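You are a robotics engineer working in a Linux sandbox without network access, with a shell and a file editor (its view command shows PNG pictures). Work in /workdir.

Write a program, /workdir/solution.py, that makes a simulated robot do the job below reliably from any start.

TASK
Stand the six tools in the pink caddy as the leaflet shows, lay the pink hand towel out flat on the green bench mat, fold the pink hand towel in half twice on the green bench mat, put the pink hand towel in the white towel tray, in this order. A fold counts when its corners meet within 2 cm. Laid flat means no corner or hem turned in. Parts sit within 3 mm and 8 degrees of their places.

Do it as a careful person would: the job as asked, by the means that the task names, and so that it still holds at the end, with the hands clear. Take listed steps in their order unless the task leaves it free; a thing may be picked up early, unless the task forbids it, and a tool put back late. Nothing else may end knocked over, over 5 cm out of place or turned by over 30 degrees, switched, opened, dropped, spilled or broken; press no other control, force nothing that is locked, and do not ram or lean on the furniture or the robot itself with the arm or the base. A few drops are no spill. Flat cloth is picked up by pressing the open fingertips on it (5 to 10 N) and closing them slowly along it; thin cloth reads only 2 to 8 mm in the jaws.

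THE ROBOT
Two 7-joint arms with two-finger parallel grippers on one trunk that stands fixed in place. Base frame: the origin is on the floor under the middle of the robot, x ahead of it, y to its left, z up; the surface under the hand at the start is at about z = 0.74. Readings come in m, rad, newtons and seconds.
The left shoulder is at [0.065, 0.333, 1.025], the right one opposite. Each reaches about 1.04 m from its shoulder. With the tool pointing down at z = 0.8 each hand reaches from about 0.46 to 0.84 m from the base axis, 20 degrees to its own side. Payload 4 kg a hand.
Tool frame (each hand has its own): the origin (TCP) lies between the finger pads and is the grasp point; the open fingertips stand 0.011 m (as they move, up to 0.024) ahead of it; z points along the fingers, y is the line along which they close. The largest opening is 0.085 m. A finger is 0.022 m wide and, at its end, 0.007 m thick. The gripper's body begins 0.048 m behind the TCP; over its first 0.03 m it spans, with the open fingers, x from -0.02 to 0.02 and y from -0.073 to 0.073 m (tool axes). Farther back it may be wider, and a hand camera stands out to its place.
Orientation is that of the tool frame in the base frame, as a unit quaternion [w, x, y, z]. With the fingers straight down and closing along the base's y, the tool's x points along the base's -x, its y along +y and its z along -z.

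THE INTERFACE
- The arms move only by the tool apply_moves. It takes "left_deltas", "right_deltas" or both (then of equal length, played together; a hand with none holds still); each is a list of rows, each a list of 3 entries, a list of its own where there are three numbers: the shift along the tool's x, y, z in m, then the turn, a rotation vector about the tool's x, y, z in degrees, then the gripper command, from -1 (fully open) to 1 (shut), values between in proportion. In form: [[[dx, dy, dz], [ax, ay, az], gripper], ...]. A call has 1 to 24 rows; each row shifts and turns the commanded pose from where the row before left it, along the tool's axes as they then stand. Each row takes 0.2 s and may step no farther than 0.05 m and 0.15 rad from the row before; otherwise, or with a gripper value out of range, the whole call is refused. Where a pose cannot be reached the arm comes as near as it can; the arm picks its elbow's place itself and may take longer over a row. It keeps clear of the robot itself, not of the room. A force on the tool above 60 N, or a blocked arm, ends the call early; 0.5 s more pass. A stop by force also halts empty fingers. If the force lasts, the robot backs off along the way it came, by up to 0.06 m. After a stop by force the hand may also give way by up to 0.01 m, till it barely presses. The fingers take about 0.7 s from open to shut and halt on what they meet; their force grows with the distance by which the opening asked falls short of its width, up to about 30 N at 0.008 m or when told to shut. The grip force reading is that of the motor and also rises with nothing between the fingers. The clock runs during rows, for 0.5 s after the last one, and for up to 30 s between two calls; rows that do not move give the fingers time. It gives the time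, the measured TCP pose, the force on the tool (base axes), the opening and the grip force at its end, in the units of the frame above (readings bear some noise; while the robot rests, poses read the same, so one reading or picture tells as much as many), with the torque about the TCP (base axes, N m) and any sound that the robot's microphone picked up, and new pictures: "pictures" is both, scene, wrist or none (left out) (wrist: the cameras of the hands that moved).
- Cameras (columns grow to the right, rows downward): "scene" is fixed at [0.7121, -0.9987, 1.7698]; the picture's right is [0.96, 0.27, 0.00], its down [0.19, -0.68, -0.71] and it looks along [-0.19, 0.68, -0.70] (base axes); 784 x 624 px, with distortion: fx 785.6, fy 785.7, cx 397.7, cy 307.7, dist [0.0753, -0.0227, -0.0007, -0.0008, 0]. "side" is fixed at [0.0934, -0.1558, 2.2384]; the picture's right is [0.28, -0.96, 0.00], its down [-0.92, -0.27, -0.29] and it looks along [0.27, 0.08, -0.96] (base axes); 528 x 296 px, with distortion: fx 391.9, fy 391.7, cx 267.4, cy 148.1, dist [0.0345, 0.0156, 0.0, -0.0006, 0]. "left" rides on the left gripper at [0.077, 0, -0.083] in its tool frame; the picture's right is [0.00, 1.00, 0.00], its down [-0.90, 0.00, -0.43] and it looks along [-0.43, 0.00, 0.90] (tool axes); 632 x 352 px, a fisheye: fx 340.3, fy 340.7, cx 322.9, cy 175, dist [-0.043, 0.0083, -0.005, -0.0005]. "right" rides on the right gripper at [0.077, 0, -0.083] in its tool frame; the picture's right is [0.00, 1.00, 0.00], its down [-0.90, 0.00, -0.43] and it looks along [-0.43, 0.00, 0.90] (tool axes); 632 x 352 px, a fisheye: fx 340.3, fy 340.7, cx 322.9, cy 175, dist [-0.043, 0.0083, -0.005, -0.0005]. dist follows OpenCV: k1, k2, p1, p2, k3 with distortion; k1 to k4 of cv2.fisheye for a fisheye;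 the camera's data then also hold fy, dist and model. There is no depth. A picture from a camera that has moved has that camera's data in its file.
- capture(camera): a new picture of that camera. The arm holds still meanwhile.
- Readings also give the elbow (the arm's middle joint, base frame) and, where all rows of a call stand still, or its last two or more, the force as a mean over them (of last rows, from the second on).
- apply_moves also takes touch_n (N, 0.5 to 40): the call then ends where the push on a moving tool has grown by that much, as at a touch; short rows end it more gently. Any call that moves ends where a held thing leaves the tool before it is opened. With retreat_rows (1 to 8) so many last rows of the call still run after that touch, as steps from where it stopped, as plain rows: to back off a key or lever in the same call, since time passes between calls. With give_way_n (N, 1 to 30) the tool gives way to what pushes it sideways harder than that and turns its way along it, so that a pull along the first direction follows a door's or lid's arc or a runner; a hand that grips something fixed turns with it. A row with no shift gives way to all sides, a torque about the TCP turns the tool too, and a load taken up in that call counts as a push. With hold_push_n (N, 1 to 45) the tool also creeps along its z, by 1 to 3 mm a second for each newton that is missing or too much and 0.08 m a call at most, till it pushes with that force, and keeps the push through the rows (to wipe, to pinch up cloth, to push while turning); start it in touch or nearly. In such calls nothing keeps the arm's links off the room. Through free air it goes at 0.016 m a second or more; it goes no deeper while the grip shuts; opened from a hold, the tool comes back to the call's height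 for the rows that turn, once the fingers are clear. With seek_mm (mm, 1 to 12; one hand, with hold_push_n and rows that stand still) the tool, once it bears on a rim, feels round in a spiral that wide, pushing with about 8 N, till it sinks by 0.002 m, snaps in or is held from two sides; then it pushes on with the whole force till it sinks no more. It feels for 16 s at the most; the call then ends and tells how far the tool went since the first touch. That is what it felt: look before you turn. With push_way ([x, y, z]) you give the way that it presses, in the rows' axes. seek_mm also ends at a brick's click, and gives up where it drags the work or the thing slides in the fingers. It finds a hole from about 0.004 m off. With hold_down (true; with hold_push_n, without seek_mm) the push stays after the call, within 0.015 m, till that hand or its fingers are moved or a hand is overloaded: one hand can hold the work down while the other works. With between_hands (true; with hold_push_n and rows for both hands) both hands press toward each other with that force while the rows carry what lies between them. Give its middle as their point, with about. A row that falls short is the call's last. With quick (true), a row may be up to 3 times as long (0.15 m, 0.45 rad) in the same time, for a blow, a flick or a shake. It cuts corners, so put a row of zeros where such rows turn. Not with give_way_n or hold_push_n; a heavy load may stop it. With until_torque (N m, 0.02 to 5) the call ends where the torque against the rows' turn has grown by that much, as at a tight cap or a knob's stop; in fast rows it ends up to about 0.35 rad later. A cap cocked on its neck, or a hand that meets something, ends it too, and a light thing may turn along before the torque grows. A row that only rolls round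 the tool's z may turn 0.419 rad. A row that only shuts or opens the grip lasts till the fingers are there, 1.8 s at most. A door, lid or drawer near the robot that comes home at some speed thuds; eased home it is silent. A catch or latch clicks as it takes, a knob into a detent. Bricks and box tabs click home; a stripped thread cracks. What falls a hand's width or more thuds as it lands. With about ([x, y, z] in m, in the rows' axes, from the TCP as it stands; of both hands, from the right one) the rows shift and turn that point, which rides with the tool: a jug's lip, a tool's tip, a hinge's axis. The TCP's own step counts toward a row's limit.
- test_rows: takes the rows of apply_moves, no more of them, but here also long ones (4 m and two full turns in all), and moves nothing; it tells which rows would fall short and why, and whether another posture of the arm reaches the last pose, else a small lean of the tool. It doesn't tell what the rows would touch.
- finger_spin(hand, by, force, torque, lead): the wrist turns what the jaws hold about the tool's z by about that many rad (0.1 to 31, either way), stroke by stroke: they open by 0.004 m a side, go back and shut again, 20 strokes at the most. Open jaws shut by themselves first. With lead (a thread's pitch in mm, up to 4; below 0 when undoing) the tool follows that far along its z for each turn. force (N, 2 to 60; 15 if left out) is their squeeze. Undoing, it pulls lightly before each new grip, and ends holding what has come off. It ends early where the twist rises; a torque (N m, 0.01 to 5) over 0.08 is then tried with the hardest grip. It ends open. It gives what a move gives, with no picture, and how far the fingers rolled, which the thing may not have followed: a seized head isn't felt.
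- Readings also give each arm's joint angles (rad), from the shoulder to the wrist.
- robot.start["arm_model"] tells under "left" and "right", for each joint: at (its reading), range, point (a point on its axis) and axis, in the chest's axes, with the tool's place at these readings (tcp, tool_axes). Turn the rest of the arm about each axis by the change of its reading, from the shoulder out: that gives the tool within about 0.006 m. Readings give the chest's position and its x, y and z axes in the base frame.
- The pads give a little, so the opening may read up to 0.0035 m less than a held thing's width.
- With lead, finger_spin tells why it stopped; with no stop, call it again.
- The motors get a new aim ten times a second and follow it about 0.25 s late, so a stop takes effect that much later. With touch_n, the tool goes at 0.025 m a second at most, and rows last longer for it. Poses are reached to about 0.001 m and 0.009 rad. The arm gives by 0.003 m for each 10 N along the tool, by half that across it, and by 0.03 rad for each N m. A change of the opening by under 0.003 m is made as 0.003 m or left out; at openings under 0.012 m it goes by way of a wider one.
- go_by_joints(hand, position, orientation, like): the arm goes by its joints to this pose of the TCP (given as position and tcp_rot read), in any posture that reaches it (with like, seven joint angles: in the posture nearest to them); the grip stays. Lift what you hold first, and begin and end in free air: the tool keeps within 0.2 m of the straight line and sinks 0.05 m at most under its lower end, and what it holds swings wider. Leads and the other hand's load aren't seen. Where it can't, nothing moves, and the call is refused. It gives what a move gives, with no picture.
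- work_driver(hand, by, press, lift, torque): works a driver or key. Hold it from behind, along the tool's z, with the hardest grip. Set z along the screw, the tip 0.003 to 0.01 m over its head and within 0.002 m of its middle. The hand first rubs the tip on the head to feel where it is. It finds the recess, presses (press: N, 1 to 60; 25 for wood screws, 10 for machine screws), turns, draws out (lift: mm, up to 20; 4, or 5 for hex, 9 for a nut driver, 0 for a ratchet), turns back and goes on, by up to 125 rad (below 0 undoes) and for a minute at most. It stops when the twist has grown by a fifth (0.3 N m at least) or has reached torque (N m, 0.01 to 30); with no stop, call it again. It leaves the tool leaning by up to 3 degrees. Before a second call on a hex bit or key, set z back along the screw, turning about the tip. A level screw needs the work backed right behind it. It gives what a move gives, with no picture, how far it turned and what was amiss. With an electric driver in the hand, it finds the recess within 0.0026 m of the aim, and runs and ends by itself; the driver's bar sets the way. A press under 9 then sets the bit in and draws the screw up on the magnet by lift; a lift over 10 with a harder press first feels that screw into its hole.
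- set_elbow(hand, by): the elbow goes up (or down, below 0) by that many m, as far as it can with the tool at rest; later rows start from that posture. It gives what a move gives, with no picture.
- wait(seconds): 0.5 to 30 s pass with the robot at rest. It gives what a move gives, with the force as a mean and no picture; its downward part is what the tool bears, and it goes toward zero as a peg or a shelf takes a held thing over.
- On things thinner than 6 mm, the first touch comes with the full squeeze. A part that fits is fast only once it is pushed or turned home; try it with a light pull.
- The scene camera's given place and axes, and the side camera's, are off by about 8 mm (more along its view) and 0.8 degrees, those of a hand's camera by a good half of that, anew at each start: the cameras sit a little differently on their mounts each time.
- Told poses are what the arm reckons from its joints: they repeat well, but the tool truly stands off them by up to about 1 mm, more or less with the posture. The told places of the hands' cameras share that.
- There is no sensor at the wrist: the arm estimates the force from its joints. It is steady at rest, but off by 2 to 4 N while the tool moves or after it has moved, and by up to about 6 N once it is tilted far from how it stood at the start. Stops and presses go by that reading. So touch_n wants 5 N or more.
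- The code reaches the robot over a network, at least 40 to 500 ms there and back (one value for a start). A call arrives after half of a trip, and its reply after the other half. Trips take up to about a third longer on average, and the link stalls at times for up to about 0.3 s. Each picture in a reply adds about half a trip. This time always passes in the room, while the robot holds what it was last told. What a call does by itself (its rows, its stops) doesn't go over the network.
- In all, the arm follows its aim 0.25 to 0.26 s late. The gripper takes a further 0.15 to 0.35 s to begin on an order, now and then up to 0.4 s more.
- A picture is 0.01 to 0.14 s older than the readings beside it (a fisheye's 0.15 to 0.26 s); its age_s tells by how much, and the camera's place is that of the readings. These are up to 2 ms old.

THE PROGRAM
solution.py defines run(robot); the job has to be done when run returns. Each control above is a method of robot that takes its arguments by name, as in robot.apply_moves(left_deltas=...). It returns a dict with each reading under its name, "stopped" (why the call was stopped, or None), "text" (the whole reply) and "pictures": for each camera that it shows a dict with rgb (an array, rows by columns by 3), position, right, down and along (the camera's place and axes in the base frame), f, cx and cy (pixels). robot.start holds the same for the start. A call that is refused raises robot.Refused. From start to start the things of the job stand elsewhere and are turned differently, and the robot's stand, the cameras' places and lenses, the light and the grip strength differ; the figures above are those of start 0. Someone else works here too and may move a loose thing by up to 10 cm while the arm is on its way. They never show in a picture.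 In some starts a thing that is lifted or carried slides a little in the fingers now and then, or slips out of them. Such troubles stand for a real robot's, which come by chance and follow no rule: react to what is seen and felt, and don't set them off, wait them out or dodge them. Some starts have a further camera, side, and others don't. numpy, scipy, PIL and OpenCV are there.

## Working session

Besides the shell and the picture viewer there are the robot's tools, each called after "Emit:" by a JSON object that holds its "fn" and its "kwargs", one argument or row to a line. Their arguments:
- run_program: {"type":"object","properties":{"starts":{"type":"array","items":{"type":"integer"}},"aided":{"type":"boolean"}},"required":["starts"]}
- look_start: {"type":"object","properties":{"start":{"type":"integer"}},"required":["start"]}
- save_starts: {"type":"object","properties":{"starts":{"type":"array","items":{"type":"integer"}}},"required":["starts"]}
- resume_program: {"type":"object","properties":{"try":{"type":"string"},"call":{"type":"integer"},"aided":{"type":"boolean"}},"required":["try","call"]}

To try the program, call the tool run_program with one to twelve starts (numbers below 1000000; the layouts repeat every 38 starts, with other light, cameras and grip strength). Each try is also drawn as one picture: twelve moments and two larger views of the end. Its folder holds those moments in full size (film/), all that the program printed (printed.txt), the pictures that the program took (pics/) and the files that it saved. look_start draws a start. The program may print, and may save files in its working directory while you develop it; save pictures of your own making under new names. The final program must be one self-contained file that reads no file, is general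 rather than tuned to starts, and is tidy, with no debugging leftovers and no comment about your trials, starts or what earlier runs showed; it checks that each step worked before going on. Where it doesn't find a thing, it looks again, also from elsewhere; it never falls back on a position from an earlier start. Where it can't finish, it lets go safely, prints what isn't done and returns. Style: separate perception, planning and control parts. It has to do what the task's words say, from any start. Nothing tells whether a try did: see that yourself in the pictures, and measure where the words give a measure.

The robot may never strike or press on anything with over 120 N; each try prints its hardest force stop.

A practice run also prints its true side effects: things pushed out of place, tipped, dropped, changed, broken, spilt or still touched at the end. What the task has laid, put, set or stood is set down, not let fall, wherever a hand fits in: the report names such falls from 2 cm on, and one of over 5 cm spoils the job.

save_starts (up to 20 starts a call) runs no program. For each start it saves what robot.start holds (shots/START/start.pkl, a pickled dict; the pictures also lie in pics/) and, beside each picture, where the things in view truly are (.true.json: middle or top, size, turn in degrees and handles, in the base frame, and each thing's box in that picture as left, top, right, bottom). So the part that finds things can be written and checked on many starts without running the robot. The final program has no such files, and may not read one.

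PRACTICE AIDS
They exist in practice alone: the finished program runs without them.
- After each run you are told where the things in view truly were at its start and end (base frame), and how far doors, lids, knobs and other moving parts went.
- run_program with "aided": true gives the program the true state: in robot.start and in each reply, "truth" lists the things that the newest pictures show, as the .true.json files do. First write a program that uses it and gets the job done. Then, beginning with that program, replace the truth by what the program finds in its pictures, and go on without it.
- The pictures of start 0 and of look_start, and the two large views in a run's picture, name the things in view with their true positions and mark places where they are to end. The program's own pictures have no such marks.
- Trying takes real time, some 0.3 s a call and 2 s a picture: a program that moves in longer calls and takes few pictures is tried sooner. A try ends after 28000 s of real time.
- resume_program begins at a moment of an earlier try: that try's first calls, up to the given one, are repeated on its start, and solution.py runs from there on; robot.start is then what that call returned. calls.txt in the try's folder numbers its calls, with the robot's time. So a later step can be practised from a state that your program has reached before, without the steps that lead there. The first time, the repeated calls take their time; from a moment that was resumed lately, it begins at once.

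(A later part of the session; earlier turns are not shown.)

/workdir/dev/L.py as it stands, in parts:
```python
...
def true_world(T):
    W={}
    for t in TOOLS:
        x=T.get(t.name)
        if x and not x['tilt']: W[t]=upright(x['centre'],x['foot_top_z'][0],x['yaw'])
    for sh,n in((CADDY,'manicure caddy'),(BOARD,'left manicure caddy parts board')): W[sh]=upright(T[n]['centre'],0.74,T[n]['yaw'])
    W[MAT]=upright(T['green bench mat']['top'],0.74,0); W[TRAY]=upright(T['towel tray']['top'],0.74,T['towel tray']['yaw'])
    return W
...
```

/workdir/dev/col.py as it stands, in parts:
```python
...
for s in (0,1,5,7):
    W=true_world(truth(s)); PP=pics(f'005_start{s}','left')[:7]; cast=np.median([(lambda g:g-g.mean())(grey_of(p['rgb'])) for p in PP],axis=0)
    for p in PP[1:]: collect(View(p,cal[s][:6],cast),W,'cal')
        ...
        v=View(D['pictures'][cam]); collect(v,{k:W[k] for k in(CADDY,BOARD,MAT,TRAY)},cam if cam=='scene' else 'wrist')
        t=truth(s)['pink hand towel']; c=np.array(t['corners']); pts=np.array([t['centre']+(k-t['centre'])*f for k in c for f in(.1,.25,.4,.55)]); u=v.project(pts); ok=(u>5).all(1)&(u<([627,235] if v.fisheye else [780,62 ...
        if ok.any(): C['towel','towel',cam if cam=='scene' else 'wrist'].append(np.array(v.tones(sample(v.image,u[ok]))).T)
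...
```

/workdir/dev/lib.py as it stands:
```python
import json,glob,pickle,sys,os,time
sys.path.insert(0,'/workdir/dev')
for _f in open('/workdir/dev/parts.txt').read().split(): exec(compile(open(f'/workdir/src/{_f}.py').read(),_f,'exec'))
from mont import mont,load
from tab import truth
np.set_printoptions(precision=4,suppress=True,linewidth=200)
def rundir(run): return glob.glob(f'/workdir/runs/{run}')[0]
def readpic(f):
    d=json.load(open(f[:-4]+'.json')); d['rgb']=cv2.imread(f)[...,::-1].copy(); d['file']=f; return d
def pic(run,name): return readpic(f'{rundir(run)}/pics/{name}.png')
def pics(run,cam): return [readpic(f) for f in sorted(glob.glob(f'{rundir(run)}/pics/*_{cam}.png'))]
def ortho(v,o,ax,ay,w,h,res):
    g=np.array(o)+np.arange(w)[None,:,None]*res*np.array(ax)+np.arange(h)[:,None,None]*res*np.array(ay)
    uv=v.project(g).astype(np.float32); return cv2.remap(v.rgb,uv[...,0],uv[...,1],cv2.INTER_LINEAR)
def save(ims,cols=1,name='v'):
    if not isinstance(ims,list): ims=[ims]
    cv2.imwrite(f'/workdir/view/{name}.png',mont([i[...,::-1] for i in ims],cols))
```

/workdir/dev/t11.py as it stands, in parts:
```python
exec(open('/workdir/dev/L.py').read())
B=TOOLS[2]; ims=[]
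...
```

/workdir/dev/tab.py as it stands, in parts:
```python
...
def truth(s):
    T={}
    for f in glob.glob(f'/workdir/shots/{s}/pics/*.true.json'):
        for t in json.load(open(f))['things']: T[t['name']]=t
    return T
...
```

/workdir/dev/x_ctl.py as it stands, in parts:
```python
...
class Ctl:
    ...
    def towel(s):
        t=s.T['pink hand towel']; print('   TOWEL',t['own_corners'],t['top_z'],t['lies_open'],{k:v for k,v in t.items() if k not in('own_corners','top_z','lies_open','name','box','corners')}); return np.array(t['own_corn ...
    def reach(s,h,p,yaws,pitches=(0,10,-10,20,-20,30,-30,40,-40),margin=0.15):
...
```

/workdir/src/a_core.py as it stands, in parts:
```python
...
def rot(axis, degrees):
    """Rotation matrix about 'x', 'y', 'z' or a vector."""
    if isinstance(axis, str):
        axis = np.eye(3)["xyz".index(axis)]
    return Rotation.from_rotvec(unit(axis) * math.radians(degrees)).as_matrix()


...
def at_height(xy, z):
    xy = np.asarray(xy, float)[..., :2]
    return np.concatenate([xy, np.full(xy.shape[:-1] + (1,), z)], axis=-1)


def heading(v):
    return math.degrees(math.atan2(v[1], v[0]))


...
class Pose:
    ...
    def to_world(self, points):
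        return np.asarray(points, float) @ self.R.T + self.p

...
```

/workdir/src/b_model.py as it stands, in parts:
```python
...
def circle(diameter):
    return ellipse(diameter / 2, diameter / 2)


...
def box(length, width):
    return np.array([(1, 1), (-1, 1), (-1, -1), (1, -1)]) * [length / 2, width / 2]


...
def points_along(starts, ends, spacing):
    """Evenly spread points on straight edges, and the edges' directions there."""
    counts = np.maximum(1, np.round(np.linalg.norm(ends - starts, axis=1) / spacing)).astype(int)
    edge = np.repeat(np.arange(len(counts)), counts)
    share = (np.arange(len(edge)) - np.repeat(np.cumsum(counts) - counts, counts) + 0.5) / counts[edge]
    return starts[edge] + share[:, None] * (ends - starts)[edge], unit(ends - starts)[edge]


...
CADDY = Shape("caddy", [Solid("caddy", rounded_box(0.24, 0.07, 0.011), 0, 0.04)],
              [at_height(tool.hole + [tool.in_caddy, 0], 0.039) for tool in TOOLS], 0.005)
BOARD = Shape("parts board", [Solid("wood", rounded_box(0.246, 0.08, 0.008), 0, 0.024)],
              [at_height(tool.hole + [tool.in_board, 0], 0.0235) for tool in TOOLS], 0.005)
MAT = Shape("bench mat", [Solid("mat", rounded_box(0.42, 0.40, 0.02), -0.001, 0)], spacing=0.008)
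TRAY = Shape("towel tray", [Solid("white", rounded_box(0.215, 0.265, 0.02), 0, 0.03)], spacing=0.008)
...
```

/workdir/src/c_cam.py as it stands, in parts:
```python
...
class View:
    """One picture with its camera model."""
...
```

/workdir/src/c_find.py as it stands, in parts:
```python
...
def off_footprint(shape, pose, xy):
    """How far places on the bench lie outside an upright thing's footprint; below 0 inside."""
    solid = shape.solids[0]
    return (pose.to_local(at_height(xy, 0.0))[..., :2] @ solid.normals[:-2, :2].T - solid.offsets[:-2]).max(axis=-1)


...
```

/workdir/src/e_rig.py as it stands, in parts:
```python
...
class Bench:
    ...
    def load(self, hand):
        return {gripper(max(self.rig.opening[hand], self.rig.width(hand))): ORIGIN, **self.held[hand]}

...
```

View /workdir/runs/010_start13/film.png

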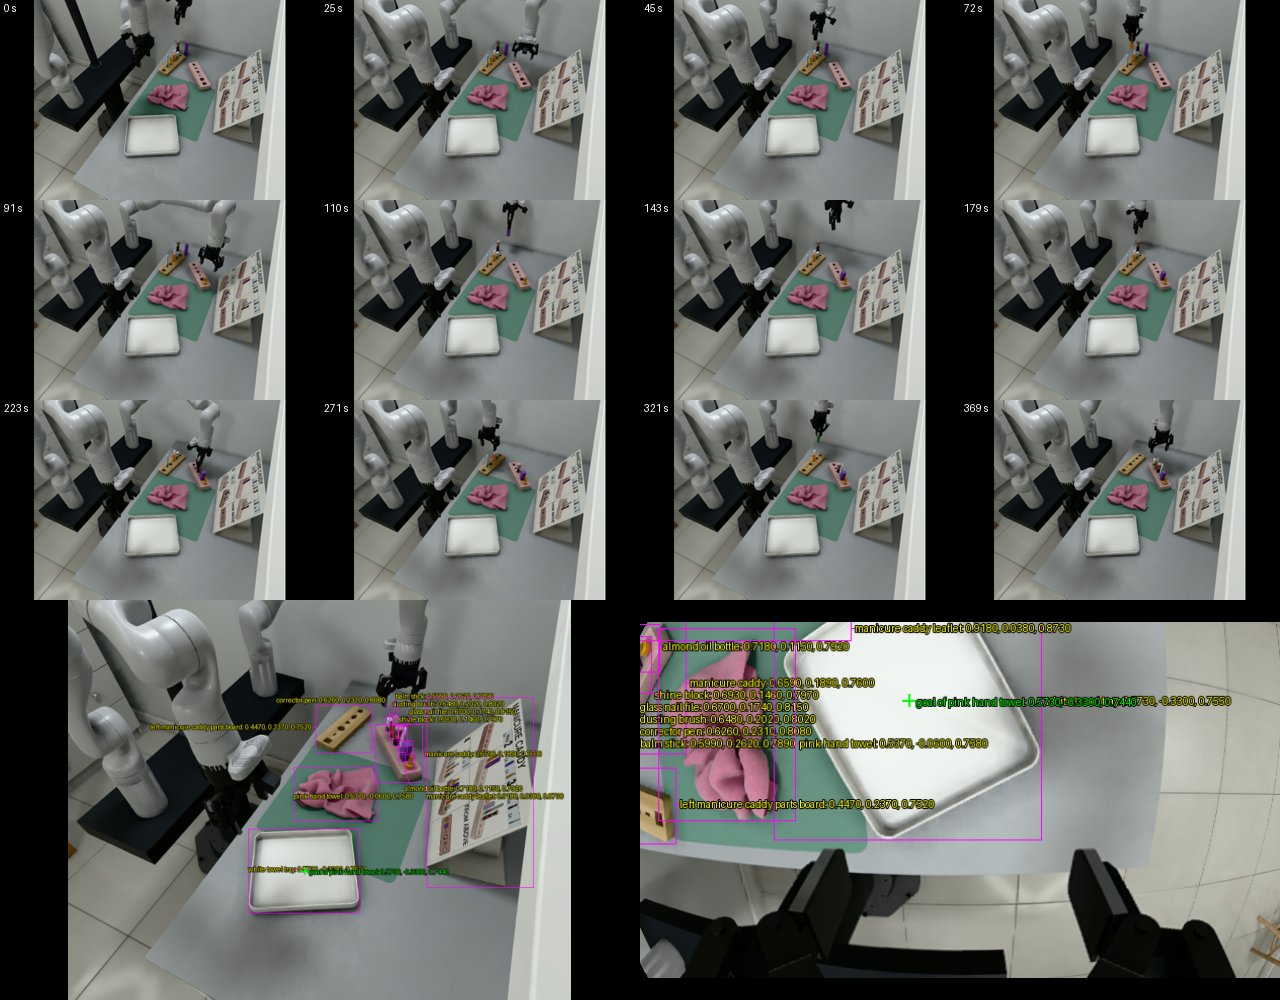

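```bash
cd /workdir && cat dev/x3.py; ls runs/005_start0/pics runs/005_start0/film; cat runs/005_start0/printed.txt | cut -c1-220 | head -60
```

```text
def run(robot):
    c=Ctl(robot); T=c.T; mat=np.array(T['green bench mat']['top'])
    mode='hold' if robot.start['left_position'][0]>0.43 else 'pos'
    cad=T['manicure caddy']; bd=T['left manicure caddy parts board']; cp=np.array(cad['centre']); bp=np.array(bd['centre'])
    c.jgo('right',c.reach('right',mat+[0.04,0,0.30],[180],[0,10,20,30,40])); c.look('right')
    for yaw,z in((90,0.93),(180,0.91),(15,0.92)):
        p=at_height(cp[:2]-direction(yaw)*0.02,z); c.jgo('left',c.reach('left',p,[yaw])); c.look('left')
    for yaw,z,dy in((90,0.95,-0.05),(180,0.97,0),(15,0.95,0.0)):
        p=at_height(bp[:2]-direction(yaw)*0.02+[0,dy],z); c.jgo('left',c.reach('left',p,[yaw])); c.look('left')
    c.jgo('right',Pose(mat+[-0.08,0,0.32],hand_axes(180,10)))
    pts=outline(c.look('right'),mat); cen=pts.mean(0)
    G={}
    for h,sg in(('left',1),('right',-1)):
        k=pts[np.argmax(pts@[1,sg*0.8,0])]; p=k+unit(cen-k)*0.035; print(h,'corner',k)
        G[h]=c.reach(h,at_height(p,0.77),[180],[0,10,20,30])
    c.jgo('right',G['right'].shifted([-0.05,-0.03,0.12])); c.jgo('left',G['left'].shifted([-0.05,0.03,0.14]))
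    c.go({h:[G[h].raised(0.06)] for h in G},w=0.03)
    pinch(c,G,0.03,mode); c.towel()
    d=np.linalg.norm(c.pose('left').p-c.pose('right').p); R=hand_axes(180,20); sg={'left':1,'right':-1}
    at=lambda x,z,d,R=R:{h:[Pose(mat+[x,sg[h]*d/2,z],R)] for h in HANDS}
    c.go({h:[c.pose(h).shifted([-0.03,0,0.08])] for h in HANDS},step=0.02,tag='lift')
    c.go(at(-0.10,0.35,d),step=0.03,tag='lift',still=3,pictures='both'); c.towel()
    c.go(at(-0.10,0.35,0.31),touch_n=5,tag='stretch',pictures='both'); c.towel()
    d=np.linalg.norm(c.pose('left').p-c.pose('right').p)-0.01
    pa=at(-0.16,0.31,d); pb=at(0.13,0.035,d,hand_axes(180,25))
    c.go({h:pa[h]+pb[h] for h in HANDS},step=0.025,tag='lay',still=1,pictures='both'); c.towel()
    c.go({h:[c.pose(h)] for h in HANDS},w=0.04,n=3,still=1,tag='open')
    c.go({h:[c.pose(h).shifted([-0.02,0,0.1]),c.pose(h).shifted([-0.15,sg[h]*0.03,0.25])] for h in HANDS},tag='away',still=1,pictures='both'); c.towel(); c.look('side')
runs/005_start0/film:
00_0s.png
01_9s.png
02_28s.png
03_37s.png
04_43s.png
05_72s.png
06_79s.png
07_107s.png
08_109s.png
09_115s.png
10_121s.png
11_121s.png

runs/005_start0/pics:
000_left.json
000_left.png
000_right.json
000_right.png
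000_scene.json
000_scene.png
000_side.json
000_side.png
003_right.json
003_right.png
006_left.json
006_left.png
009_left.json
009_left.png
012_left.json
012_left.png
015_left.json
015_left.png
017_left.json
017_left.png
020_left.json
020_left.png
022_right.json
022_right.png
027_left.json
027_left.png
027_right.json
027_right.png
030_left.json
030_left.png
030_right.json
030_right.png
033_left.json
033_left.png
033_right.json
033_right.png
033_scene.json
033_scene.png
034_left.json
034_left.png
034_right.json
034_right.png
034_scene.json
034_scene.png
037_left.json
037_left.png
037_right.json
037_right.png
037_scene.json
037_scene.png
039_left.json
039_left.png
039_right.json
039_right.png
039_scene.json
039_scene.png
040_side.json
040_side.png
[j] t=9.4 dsim=9.4 real=10.4 | r p=[0.5279, -0.07, 1.0397] F=[1.0, -0.1, 0.1] w=0.0851 gf=0.0
      dq [-0.01   0.002 -0.023  0.001  0.014 -0.002 -0.006]
[j] t=22.7 dsim=13.3 real=13.8 | l p=[0.5327, 0.3226, 0.9303] F=[-0.1, 1.1, -1.2] w=0.0851 gf=0.1
      dq [ 0.004 -0.001  0.005 -0.    -0.002  0.001 -0.002]
[j] t=28.1 dsim=5.4 real=5.4 | l p=[0.5527, 0.3431, 0.9102] F=[-0.3, -0.3, -1.0] w=0.0851 gf=0.1
      dq [ 0.01  -0.     0.019  0.001 -0.017  0.001  0.015]
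[j] t=37.3 dsim=9.2 real=9.9 | l p=[0.5138, 0.3379, 0.9201] F=[0.8, -1.2, 1.1] w=0.0851 gf=0.1
      dq [-0.039  0.    -0.052  0.002  0.023 -0.004 -0.024]
[j] t=43.1 dsim=5.8 real=6.9 | l p=[0.3848, 0.1971, 0.95] F=[-0.4, 1.3, 0.2] w=0.0851 gf=0.0
      dq [ 0.023 -0.001  0.024  0.003 -0.003 -0.002  0.006]
[j] t=48.0 dsim=4.9 real=3.9 | l p=[0.4048, 0.2674, 0.9702] F=[-0.7, 0.9, 0.2] w=0.0851 gf=0.1
      dq [ 0.031  0.001  0.04  -0.001 -0.012  0.003  0.016]
[j] t=57.2 dsim=9.2 real=6.9 | l p=[0.3653, 0.2617, 0.9494] F=[1.2, 0.1, 0.0] w=0.0851 gf=0.2
      dq [-0.049  0.002 -0.052  0.001  0.005 -0.004 -0.01 ]
[j] t=59.4 dsim=2.2 real=1.6 | r p=[0.4076, -0.0698, 1.0606] F=[1.9, 0.9, -0.8] w=0.0851 gf=0.0
      dq [-0.039  0.001 -0.045 -0.002  0.007  0.001 -0.007]
left corner [ 0.574 -0.036  0.746]
right corner [ 0.582 -0.2    0.746]
[j] t=61.8 dsim=2.4 real=1.8 | r p=[0.5029, -0.2104, 0.8898] F=[1.0, 1.8, -0.2] w=0.0851 gf=0.1
      dq [ 0.003 -0.002  0.003  0.004 -0.002 -0.002  0.003]
[j] t=72.2 dsim=10.4 real=9.2 | l p=[0.4986, -0.0302, 0.91] F=[-0.6, 2.0, -0.5] w=0.0851 gf=0.0
      dq [ 0.011  0.002  0.023 -0.005 -0.017  0.008  0.015]
[] t=73.4 dsim=1.2 real=2.1 | l p=[0.5519, -0.0573, 0.833] F=[-1.5, 6.0, 4.1] w=0.0304 gf=0.1 | r p=[0.5546, -0.1848, 0.8253] F=[1.9, -4.9, -5.1] w=0.0292 gf=0.1
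[down] t=74.6 dsim=1.2 real=4.8 | l p=[0.55, -0.0583, 0.7839] F=[-3.2, 11.6, 9.2] w=0.0308 gf=1.0 | r p=[0.5528, -0.1848, 0.7773] F=[3.3, -11.4, -10.3] w=0.0283 gf=0.1
[near] t=78.9 dsim=4.3 real=13.5 | l p=[0.5505, -0.0581, 0.7716] F=[-4.3, 16.2, 18.8] w=0.0336 gf=5.1 | r p=[0.5526, -0.1847, 0.7669] F=[2.6, -17.2, -8.4] w=0.0281 gf=0.0
[close] t=101.3 dsim=22.4 real=84.9 | l p=[0.5507, -0.0594, 0.7758] F=[0.5, 11.3, 8.1] w=0.0048 gf=29.8 | r p=[0.555, -0.1791, 0.7678] F=[0.9, -12.6, 6.5] w=0.0039 gf=18.8
   TOWEL [[0.44, -0.096, 0.743], [0.394, -0.217, 0.743], [0.634, -0.173, 0.743], [0.505, 0.026, 0.744]] 0.805 0.44 {'centre': [0.463, -0.125, 0.758]}
[lift] t=103.1 dsim=1.8 real=9.0 | l p=[0.52, -0.0606, 0.8512] F=[-0.6, 14.2, 2.9] w=0.0048 gf=29.4 | r p=[0.524, -0.1798, 0.8421] F=[1.1, -14.2, -5.0] w=0.0039 gf=18.3
[lift] t=107.2 dsim=4.1 real=21.1 | l p=[0.4694, -0.0448, 0.9439] F=[-5.1, 21.8, 9.3] w=0.0048 gf=30.0 | r p=[0.472, -0.1632, 0.9366] F=[7.8, -22.6, -11.3] w=0.0037 gf=18.5
      TEXT ['left hand out of reach, approached as far as the arm can: row 4 (row 4: the arm would meet the other arm; short by 0.01 m and 0.017 rad)']
   TOWEL [[0.44, -0.095, 0.743], [0.395, -0.217, 0.743], [0.53, -0.167, 0.867], [0.488, -0.016, 0.829]] 0.934 0.26 {'centre': [0.436, -0.113, 0.823]}
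[stretch] t=108.8 dsim=1.6 real=9.8 | l p=[0.4638, -0.0429, 0.9515] F=[-0.8, -0.9, -1.8] w=0.0048 gf=29.9 | r p=[0.4661, -0.1617, 0.9444] F=[1.2, 1.2, -1.0] w=0.0039 gf=18.6
      TEXT ["stopped in row 1 (right hand): the force on the tool changed by as much as was asked (hand on the other arm); the commanded pose now lies on the row's"]
   TOWEL [[0.44, -0.094, 0.743], [0.395, -0.217, 0.743], [0.527, -0.165, 0.877], [0.491, -0.012, 0.842]] 0.942 0.25 {'centre': [0.432, -0.111, 0.827]}
[lay] t=114.7 dsim=5.9 real=28.6 | l p=[0.616, -0.0129, 0.7807] F=[-4.7, 5.5, 8.9] w=0.0048 gf=29.4 | r p=[0.6198, -0.1319, 0.7742] F=[3.9, -4.7, -3.3] w=0.0039 gf=18.5
[lay] t=115.5 dsim=0.8 real=7.9 | l p=[0.6159, -0.0129, 0.7807] F=[-4.7, 5.5, 9.3] w=0.0048 gf=29.7 | r p=[0.6197, -0.132, 0.7743] F=[3.9, -4.8, -3.3] w=0.0039 gf=18.8
   TOWEL [[0.395, -0.005, 0.743], [0.434, -0.148, 0.743], [0.704, -0.133, 0.743], [0.582, 0.018, 0.743]] 0.783 0.66 {'centre': [0.505, -0.07, 0.75]}
[open] t=118.4 dsim=2.9 real=11.5 | l p=[0.6178, -0.0086, 0.7784] F=[-4.7, 10.5, 5.4] w=0.0405 gf=0.8 | r p=[0.6209, -0.1382, 0.7715] F=[6.6, -11.9, -6.0] w=0.0389 gf=0.0
[away] t=120.8 dsim=2.4 real=8.5 | l p=[0.4689, 0.0079, 1.027] F=[0.5, -0.2, 0.0] w=0.04 gf=0.0 | r p=[0.4677, -0.1579, 1.0234] F=[1.0, 1.2, -0.3] w=0.0396 gf=0.2
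   TOWEL [[0.395, -0.004, 0.743], [0.434, -0.148, 0.743], [0.715, -0.128, 0.743], [0.582, 0.02, 0.743]] 0.782 0.69 {'centre': [0.507, -0.071, 0.749]}
```

View /workdir/runs/005_start0/film.png

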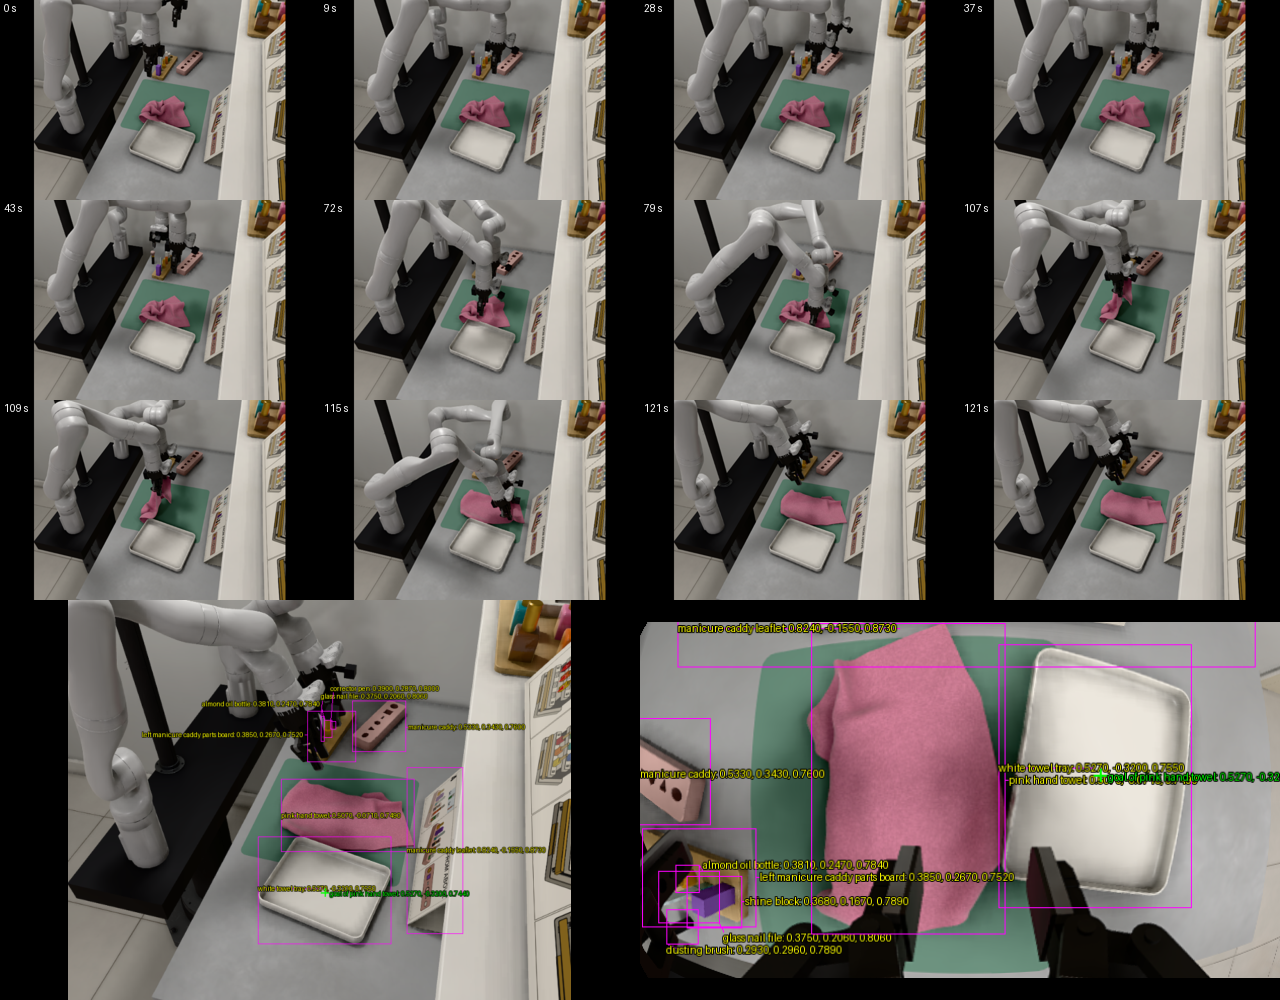

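```bash
cd /workdir && cat > dev/t10.py <<'EOF'
exec(open('/workdir/dev/L.py').read())
ims=[]
for s in (0,1,5,7):
    run=f'005_start{s}'; T=truth(s); m=np.array(T['green bench mat']['top'])
    R=pics(run,'right'); names=[os.path.basename(p['file']) for p in R]; print(names)
    v=View(R[2]); im=ortho(v,m+[0.25,0.22,0.005],[0,-1,0],[-1,0,0],400,420,0.0011)
    for k,c in enumerate(T['pink hand towel']['own_corners']):
        u=((m[1]+0.22-c[1])/0.0011,(m[0]+0.25-c[0])/0.0011); cv2.circle(im,(int(u[0]),int(u[1])),4,(0,255,255),1); cv2.putText(im,str(k),(int(u[0])+5,int(u[1])),0,0.5,(255,255,0),1)
    ims.append(im)
for s in (0,1,5,7):
    run=f'005_start{s}'; T=truth(s); m=np.array(T['green bench mat']['top'])
    v=View(pics(run,'right')[-1]); ims.append(ortho(v,m+[0.25,0.22,0.005],[0,-1,0],[-1,0,0],400,420,0.0011))
save(ims,4)
EOF
python3 dev/t10.py; for s in 1 5 7; do grep -E "TOWEL|corner|close|stretch" runs/005_start$s/printed.txt | cut -c1-200; echo; done
```

```text
['000_right.png', '003_right.png', '022_right.png', '027_right.png', '030_right.png', '033_right.png', '034_right.png', '037_right.png', '039_right.png']
['000_right.png', '003_right.png', '023_right.png', '029_right.png', '032_right.png', '035_right.png', '036_right.png', '037_right.png', '039_right.png']
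['000_right.png', '003_right.png', '022_right.png', '027_right.png', '029_right.png', '032_right.png', '033_right.png', '034_right.png', '036_right.png']
['000_right.png', '003_right.png', '023_right.png', '029_right.png', '032_right.png', '035_right.png', '036_right.png', '037_right.png', '039_right.png']
left corner [ 0.676 -0.002  0.746]
right corner [ 0.726 -0.216  0.746]
[close] t=78.0 dsim=4.7 real=24.5 | l p=[0.66, -0.0343, 0.768] F=[0.1, -1.0, 6.0] w=0.0036 gf=44.0 | r p=[0.6981, -0.1938, 0.7722] F=[-1.9, 1.8, 7.8] w=0.0036 gf=44.2
   TOWEL [[0.567, -0.107, 0.743], [0.521, -0.209, 0.743], [0.731, -0.185, 0.742], [0.67, 0.002, 0.745]] 0.802 0.46 {'centre': [0.582, -0.137, 0.755]}
   TOWEL [[0.518, -0.018, 0.763], [0.502, -0.242, 0.76], [0.597, -0.187, 1.057], [0.56, -0.009, 1.047]] 1.087 0.16 {'centre': [0.533, -0.136, 0.933]}
[stretch] t=86.1 dsim=2.1 real=9.8 | l p=[0.5371, -0.0377, 1.0912] F=[0.4, -3.4, -1.8] w=0.0036 gf=44.3 | r p=[0.5367, -0.2027, 1.0905] F=[-0.9, 4.9, 0.5] w=0.0032 gf=44.2
   TOWEL [[0.509, -0.008, 0.765], [0.502, -0.249, 0.759], [0.596, -0.186, 1.059], [0.559, -0.008, 1.047]] 1.087 0.18 {'centre': [0.528, -0.133, 0.932]}
   TOWEL [[0.583, 0.01, 0.743], [0.521, -0.26, 0.744], [0.824, -0.229, 0.748], [0.793, -0.003, 0.745]] 0.78 0.79 {'centre': [0.656, -0.124, 0.748]}
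   TOWEL [[0.582, 0.011, 0.743], [0.521, -0.259, 0.744], [0.823, -0.255, 0.743], [0.826, 0.009, 0.745]] 0.78 0.85 {'centre': [0.658, -0.124, 0.746]}

left corner [ 0.772 -0.06   0.746]
right corner [ 0.73  -0.13   0.746]
[close] t=64.5 dsim=3.8 real=10.2 | l p=[0.7078, -0.0444, 0.7757] F=[-0.3, -1.0, 0.0] w=0.0 gf=28.3 | r p=[0.7163, -0.1432, 0.7776] F=[-2.2, -1.3, 0.4] w=0.0 gf=27.0
   TOWEL [[0.59, -0.046, 0.743], [0.582, -0.171, 0.743], [0.776, -0.061, 0.743], [0.604, 0.065, 0.765]] 0.802 0.38 {'centre': [0.614, -0.074, 0.759]}
   TOWEL [[0.59, -0.046, 0.743], [0.582, -0.171, 0.743], [0.776, -0.061, 0.743], [0.604, 0.065, 0.765]] 0.802 0.38 {'centre': [0.614, -0.074, 0.759]}
[stretch] t=76.5 dsim=1.3 real=5.4 | l p=[0.5777, -0.0292, 1.083] F=[0.5, -1.8, 0.1] w=0.0 gf=28.1 | r p=[0.5952, -0.1265, 1.0881] F=[-0.7, -1.4, -0.1] w=0.0 gf=26.4
   TOWEL [[0.59, -0.046, 0.743], [0.582, -0.171, 0.743], [0.776, -0.061, 0.743], [0.604, 0.065, 0.765]] 0.802 0.38 {'centre': [0.614, -0.074, 0.759]}
   TOWEL [[0.59, -0.046, 0.743], [0.582, -0.171, 0.743], [0.776, -0.061, 0.743], [0.604, 0.065, 0.765]] 0.802 0.38 {'centre': [0.614, -0.074, 0.759]}
   TOWEL [[0.59, -0.046, 0.743], [0.582, -0.171, 0.743], [0.776, -0.061, 0.743], [0.604, 0.065, 0.765]] 0.802 0.38 {'centre': [0.614, -0.074, 0.759]}

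left corner [0.658 0.188 0.746]
right corner [ 0.726 -0.01   0.746]
[close] t=77.5 dsim=5.2 real=28.4 | l p=[0.6511, 0.1537, 0.7696] F=[1.1, -3.7, 6.0] w=0.0042 gf=27.4 | r p=[0.6973, 0.0102, 0.7692] F=[0.2, 1.6, 5.3] w=0.0042 gf=27.5
   TOWEL [[0.597, 0.086, 0.743], [0.57, -0.037, 0.743], [0.779, 0.05, 0.743], [0.632, 0.175, 0.748]] 0.798 0.39 {'centre': [0.62, 0.05, 0.756]}
   TOWEL [[0.556, 0.123, 0.759], [0.595, -0.027, 0.817], [0.618, -0.003, 1.022], [0.535, 0.17, 1.042]] 1.079 0.13 {'centre': [0.546, 0.053, 0.951]}
[stretch] t=86.5 dsim=3.0 real=13.7 | l p=[0.5386, 0.1798, 1.0902] F=[-1.6, -5.5, -1.2] w=0.003 gf=27.8 | r p=[0.5373, -0.0181, 1.0897] F=[-0.5, 3.1, -0.8] w=0.0042 gf=27.9
   TOWEL [[0.548, 0.115, 0.762], [0.599, -0.043, 0.817], [0.597, 0.035, 1.044], [0.534, 0.19, 1.037]] 1.095 0.14 {'centre': [0.539, 0.046, 0.956]}
   TOWEL [[0.54, 0.121, 0.743], [0.625, -0.016, 0.743], [0.838, 0.034, 0.747], [0.763, 0.195, 0.748]] 0.787 0.74 {'centre': [0.676, 0.045, 0.747]}
   TOWEL [[0.54, 0.121, 0.743], [0.625, -0.016, 0.743], [0.863, 0.011, 0.743], [0.764, 0.204, 0.748]] 0.78 0.77 {'centre': [0.677, 0.044, 0.746]}
```

View /workdir/view/v.png

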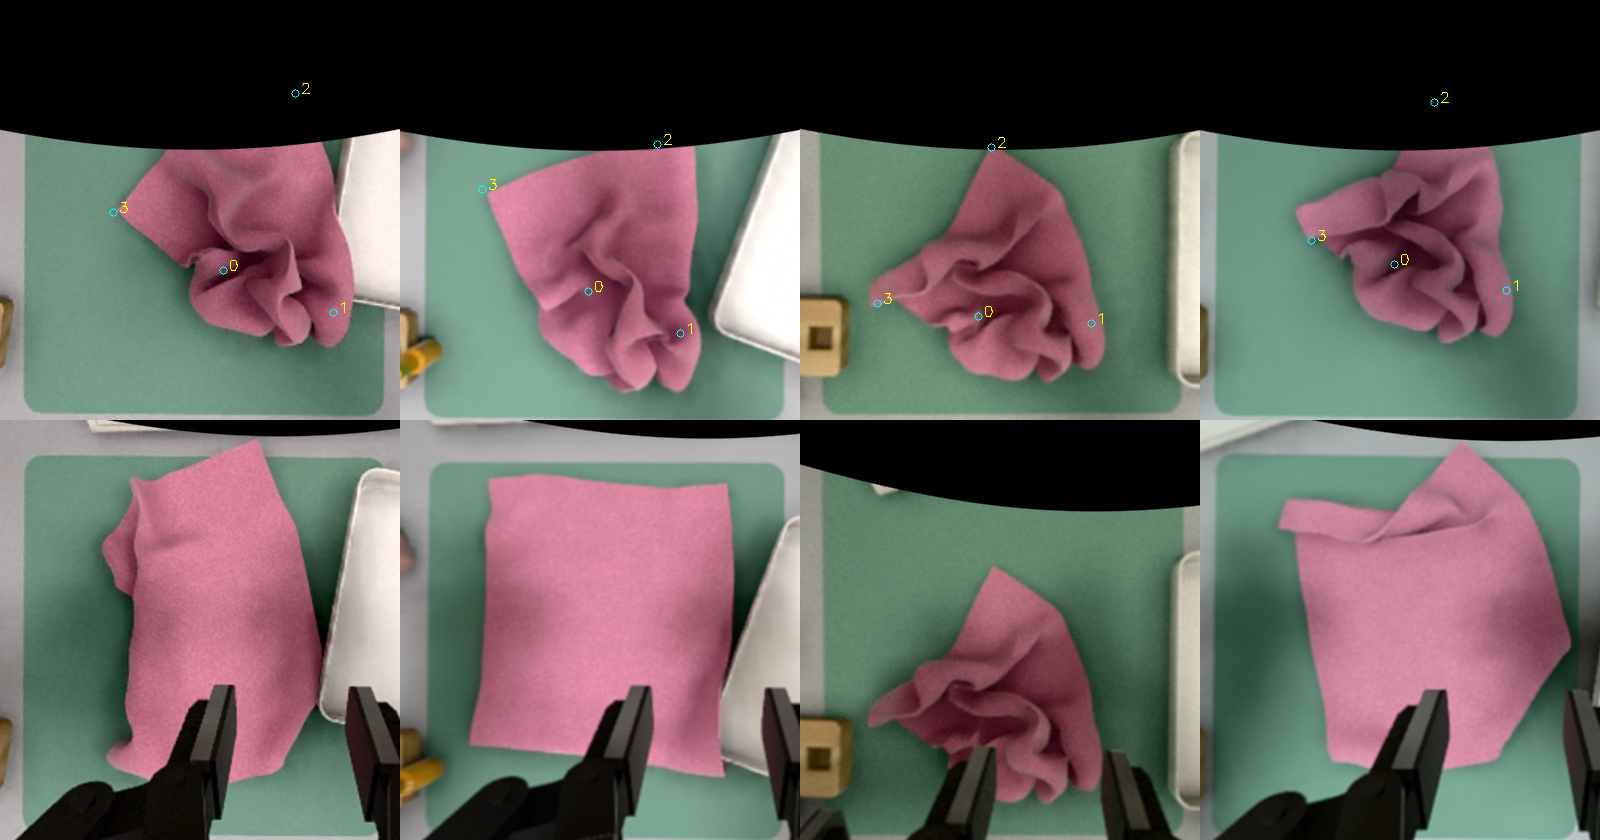

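```bash
cd /workdir && python3 -c "
import json;d=json.load(open('shots/1/pics/000_scene.true.json'));print([x for x in (d if isinstance(d,list) else d['things']) if 'towel' in x['name'] or 'leaf' in x['name']])" ; cat > dev/t11.py <<'EOF'
exec(open('/workdir/dev/L.py').read())
ims=[]
sq=points_along(at_height(box(.3,.3),0),at_height(np.roll(box(.3,.3),-1,0),0),0.01)[0][:,:2]; sq=np.r_[sq,box(.3,.3)]
for s in range(28):
    T=truth(s); W=true_world(T); m=W[MAT]; best=None
    g=np.moveaxis(np.mgrid[-.08:.05:.005,-.06:.1:.005],0,-1).reshape(-1,2)
    for th in range(-30,31,3):
        P=m.p[:2]+g[:,None]+(sq@rot('z',th)[:2,:2].T)
        cl=np.min([off_footprint(sh,W[sh],P).min(1) for sh in (TRAY,CADDY,BOARD)],0); ov=off_footprint(MAT,m,P).max(1)
        sc=np.minimum(cl,0.02)*2-np.maximum(ov,-0.02)-0.05*np.linalg.norm(g-[-.03,0],axis=1)-abs(th)*1e-4
        k=sc.argmax()
        if best is None or sc[k]>best[0]: best=(sc[k],g[k],th,cl[k],ov[k])
    c=np.array(T['pink hand towel']['own_corners'])
    print(s,m.p[:2],'at',best[1],best[2],'clear %.3f over %.3f'%best[3:],'c2',(c[2]-m.p).round(2)[:2],'c3',(c[3]-m.p).round(2)[:2],'d %.2f'%np.linalg.norm(c[2]-c[3]),'h %.0f'%(heading(c[3]-c[2])-90))
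    im=np.full((260,320,3),200,np.uint8); f=lambda p:np.round(np.c_[160-(p[:,1]-m.p[1])*400,130-(p[:,0]-m.p[0])*400]).astype(np.int32)
    for sh,col in((MAT,(60,160,100)),(TRAY,(255,255,255)),(CADDY,(230,160,160)),(BOARD,(180,140,60))): cv2.fillPoly(im,[f(W[sh].to_world(at_height(sh.footprint,0)))],col)
    cv2.polylines(im,[f(m.p[:2]+best[1]+box(.3,.3)@rot('z',best[2])[:2,:2].T)],True,(200,0,100)); cv2.polylines(im,[f(c)],True,(0,0,255)); cv2.putText(im,str(s),(5,20),0,.6,(0,0,0),2); ims.append(im)
save(ims,6)
EOF
python3 dev/t11.py
```

```text
[{'name': 'pink hand towel', 'centre': [0.581, -0.135, 0.756], 'corners': [[0.52, -0.057, 0.746], [0.469, -0.201, 0.758], [0.729, -0.216, 0.749], [0.679, 0.009, 0.745]], 'top_z': 0.803, 'own_corners': [[0.567, -0.107, 0.743], [0.521, -0.209, 0.743], [0.729, -0.183, 0.743], [0.679, 0.009, 0.745]], 'lies_open': 0.47, 'box': [264, 292, 477, 436]}, {'name': 'towel tray', 'top': [0.624, -0.375, 0.744], 'size': [0.209, 0.259], 'yaw': -110.0}, {'name': 'white towel tray', 'centre': [0.624, -0.375, 0.755], 'size': [0.215, 0.265, 0.03], 'yaw': -110.0, 'tilt': 0, 'foot_top_z': [0.74, 0.77], 'box': [365, 362, 670, 571]}]
0 [ 0.488 -0.07 ] at [-0.035  0.04 ] 0 clear 0.015 over -0.010 c2 [ 0.15 -0.1 ] c3 [0.02 0.1 ] d 0.24 h 33
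1 [ 0.638 -0.12 ] at [-0.035  0.045] 0 clear 0.010 over -0.005 c2 [ 0.09 -0.06] c3 [0.04 0.13] d 0.20 h 15
2 [ 0.638 -0.02 ] at [-0.03  0.  ] 0 clear 0.057 over -0.030 c2 [ 0.1  -0.05] c3 [0.07 0.15] d 0.20 h 8
3 [ 0.638 -0.12 ] at [-0.03   0.015] 0 clear 0.025 over -0.030 c2 [ 0.1  -0.16] c3 [0.11 0.1 ] d 0.27 h -2
4 [0.538 0.03 ] at [0.04  0.035] 0 clear 0.010 over -0.014 c2 [ 0.09 -0.14] c3 [0.11 0.05] d 0.19 h -6
5 [ 0.688 -0.07 ] at [-0.03  -0.005] 0 clear 0.023 over -0.030 c2 [0.09 0.01] c3 [-0.08  0.14] d 0.21 h 54
6 [ 0.638 -0.12 ] at [-0.03  0.  ] 0 clear 0.061 over -0.030 c2 [ 0.13 -0.1 ] c3 [0.04 0.04] d 0.17 h 32
7 [0.638 0.08 ] at [-0.03  0.  ] 0 clear 0.057 over -0.030 c2 [ 0.14 -0.04] c3 [-0.01  0.1 ] d 0.20 h 48
8 [ 0.538 -0.02 ] at [-0.03  0.  ] 0 clear 0.024 over -0.030 c2 [ 0.06 -0.18] c3 [-0.01  0.05] d 0.24 h 17
9 [0.638 0.08 ] at [-0.03  0.  ] 0 clear 0.034 over -0.030 c2 [ 0.12 -0.05] c3 [0.1  0.12] d 0.18 h 6
10 [ 0.538 -0.02 ] at [-0.03  0.  ] 0 clear 0.054 over -0.030 c2 [ 0.06 -0.07] c3 [0.03 0.12] d 0.20 h 8
11 [ 0.588 -0.07 ] at [-0.03  -0.005] 0 clear 0.022 over -0.030 c2 [ 0.11 -0.16] c3 [0.13 0.04] d 0.20 h -7
12 [0.538 0.18 ] at [-0.03  0.  ] 0 clear 0.030 over -0.030 c2 [ 0.18 -0.07] c3 [0.07 0.08] d 0.19 h 38
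13 [ 0.588 -0.07 ] at [-0.045  0.035] 27 clear 0.017 over 0.037 c2 [ 0.09 -0.  ] c3 [0.02 0.17] d 0.19 h 24
14 [ 0.538 -0.02 ] at [-0.025  0.005] 6 clear 0.020 over -0.020 c2 [ 0.06 -0.1 ] c3 [0.03 0.1 ] d 0.20 h 8
15 [ 0.688 -0.07 ] at [-0.03   0.065] 0 clear 0.018 over 0.015 c2 [ 0.15 -0.03] c3 [0.03 0.14] d 0.21 h 37
16 [0.588 0.03 ] at [-0.03 -0.02] 0 clear 0.024 over -0.030 c2 [ 0.07 -0.03] c3 [0.08 0.14] d 0.17 h -2
17 [ 0.638 -0.02 ] at [-0.03  0.  ] 0 clear 0.031 over -0.030 c2 [ 0.06 -0.14] c3 [0.07 0.1 ] d 0.24 h -1
18 [ 0.638 -0.07 ] at [-0.03   0.035] 0 clear 0.020 over -0.015 c2 [ 0.13 -0.1 ] c3 [0.02 0.09] d 0.22 h 32
19 [ 0.588 -0.07 ] at [-0.03  0.  ] 0 clear 0.041 over -0.030 c2 [ 0.06 -0.19] c3 [0.06 0.06] d 0.26 h 1
20 [ 0.438 -0.12 ] at [-0.03   0.025] 0 clear 0.021 over -0.025 c2 [ 0.03 -0.14] c3 [0.06 0.05] d 0.20 h -8
21 [0.588 0.03 ] at [-0.03  0.  ] 0 clear 0.023 over -0.030 c2 [ 0.12 -0.08] c3 [0.02 0.07] d 0.18 h 37
22 [ 0.638 -0.07 ] at [-0.025 -0.015] -6 clear 0.019 over -0.020 c2 [ 0.1 -0. ] c3 [-0.04  0.16] d 0.21 h 40
23 [0.488 0.13 ] at [-0.03  0.  ] 0 clear 0.057 over -0.030 c2 [ 0.04 -0.13] c3 [-0.06  0.07] d 0.23 h 25
24 [ 0.538 -0.12 ] at [-0.06   0.055] 6 clear 0.016 over 0.020 c2 [ 0.04 -0.1 ] c3 [0.05 0.09] d 0.19 h -4
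25 [ 0.538 -0.02 ] at [-0.03  0.  ] 0 clear 0.038 over -0.030 c2 [ 0.06 -0.15] c3 [0.05 0.08] d 0.24 h 2
26 [ 0.488 -0.07 ] at [0.03  0.035] -9 clear 0.013 over 0.007 c2 [ 0.12 -0.05] c3 [0.07 0.14] d 0.20 h 12
27 [0.488 0.03 ] at [0.045 0.035] -15 clear 0.016 over 0.019 c2 [ 0.13 -0.05] c3 [0.09 0.14] d 0.20 h 14
```

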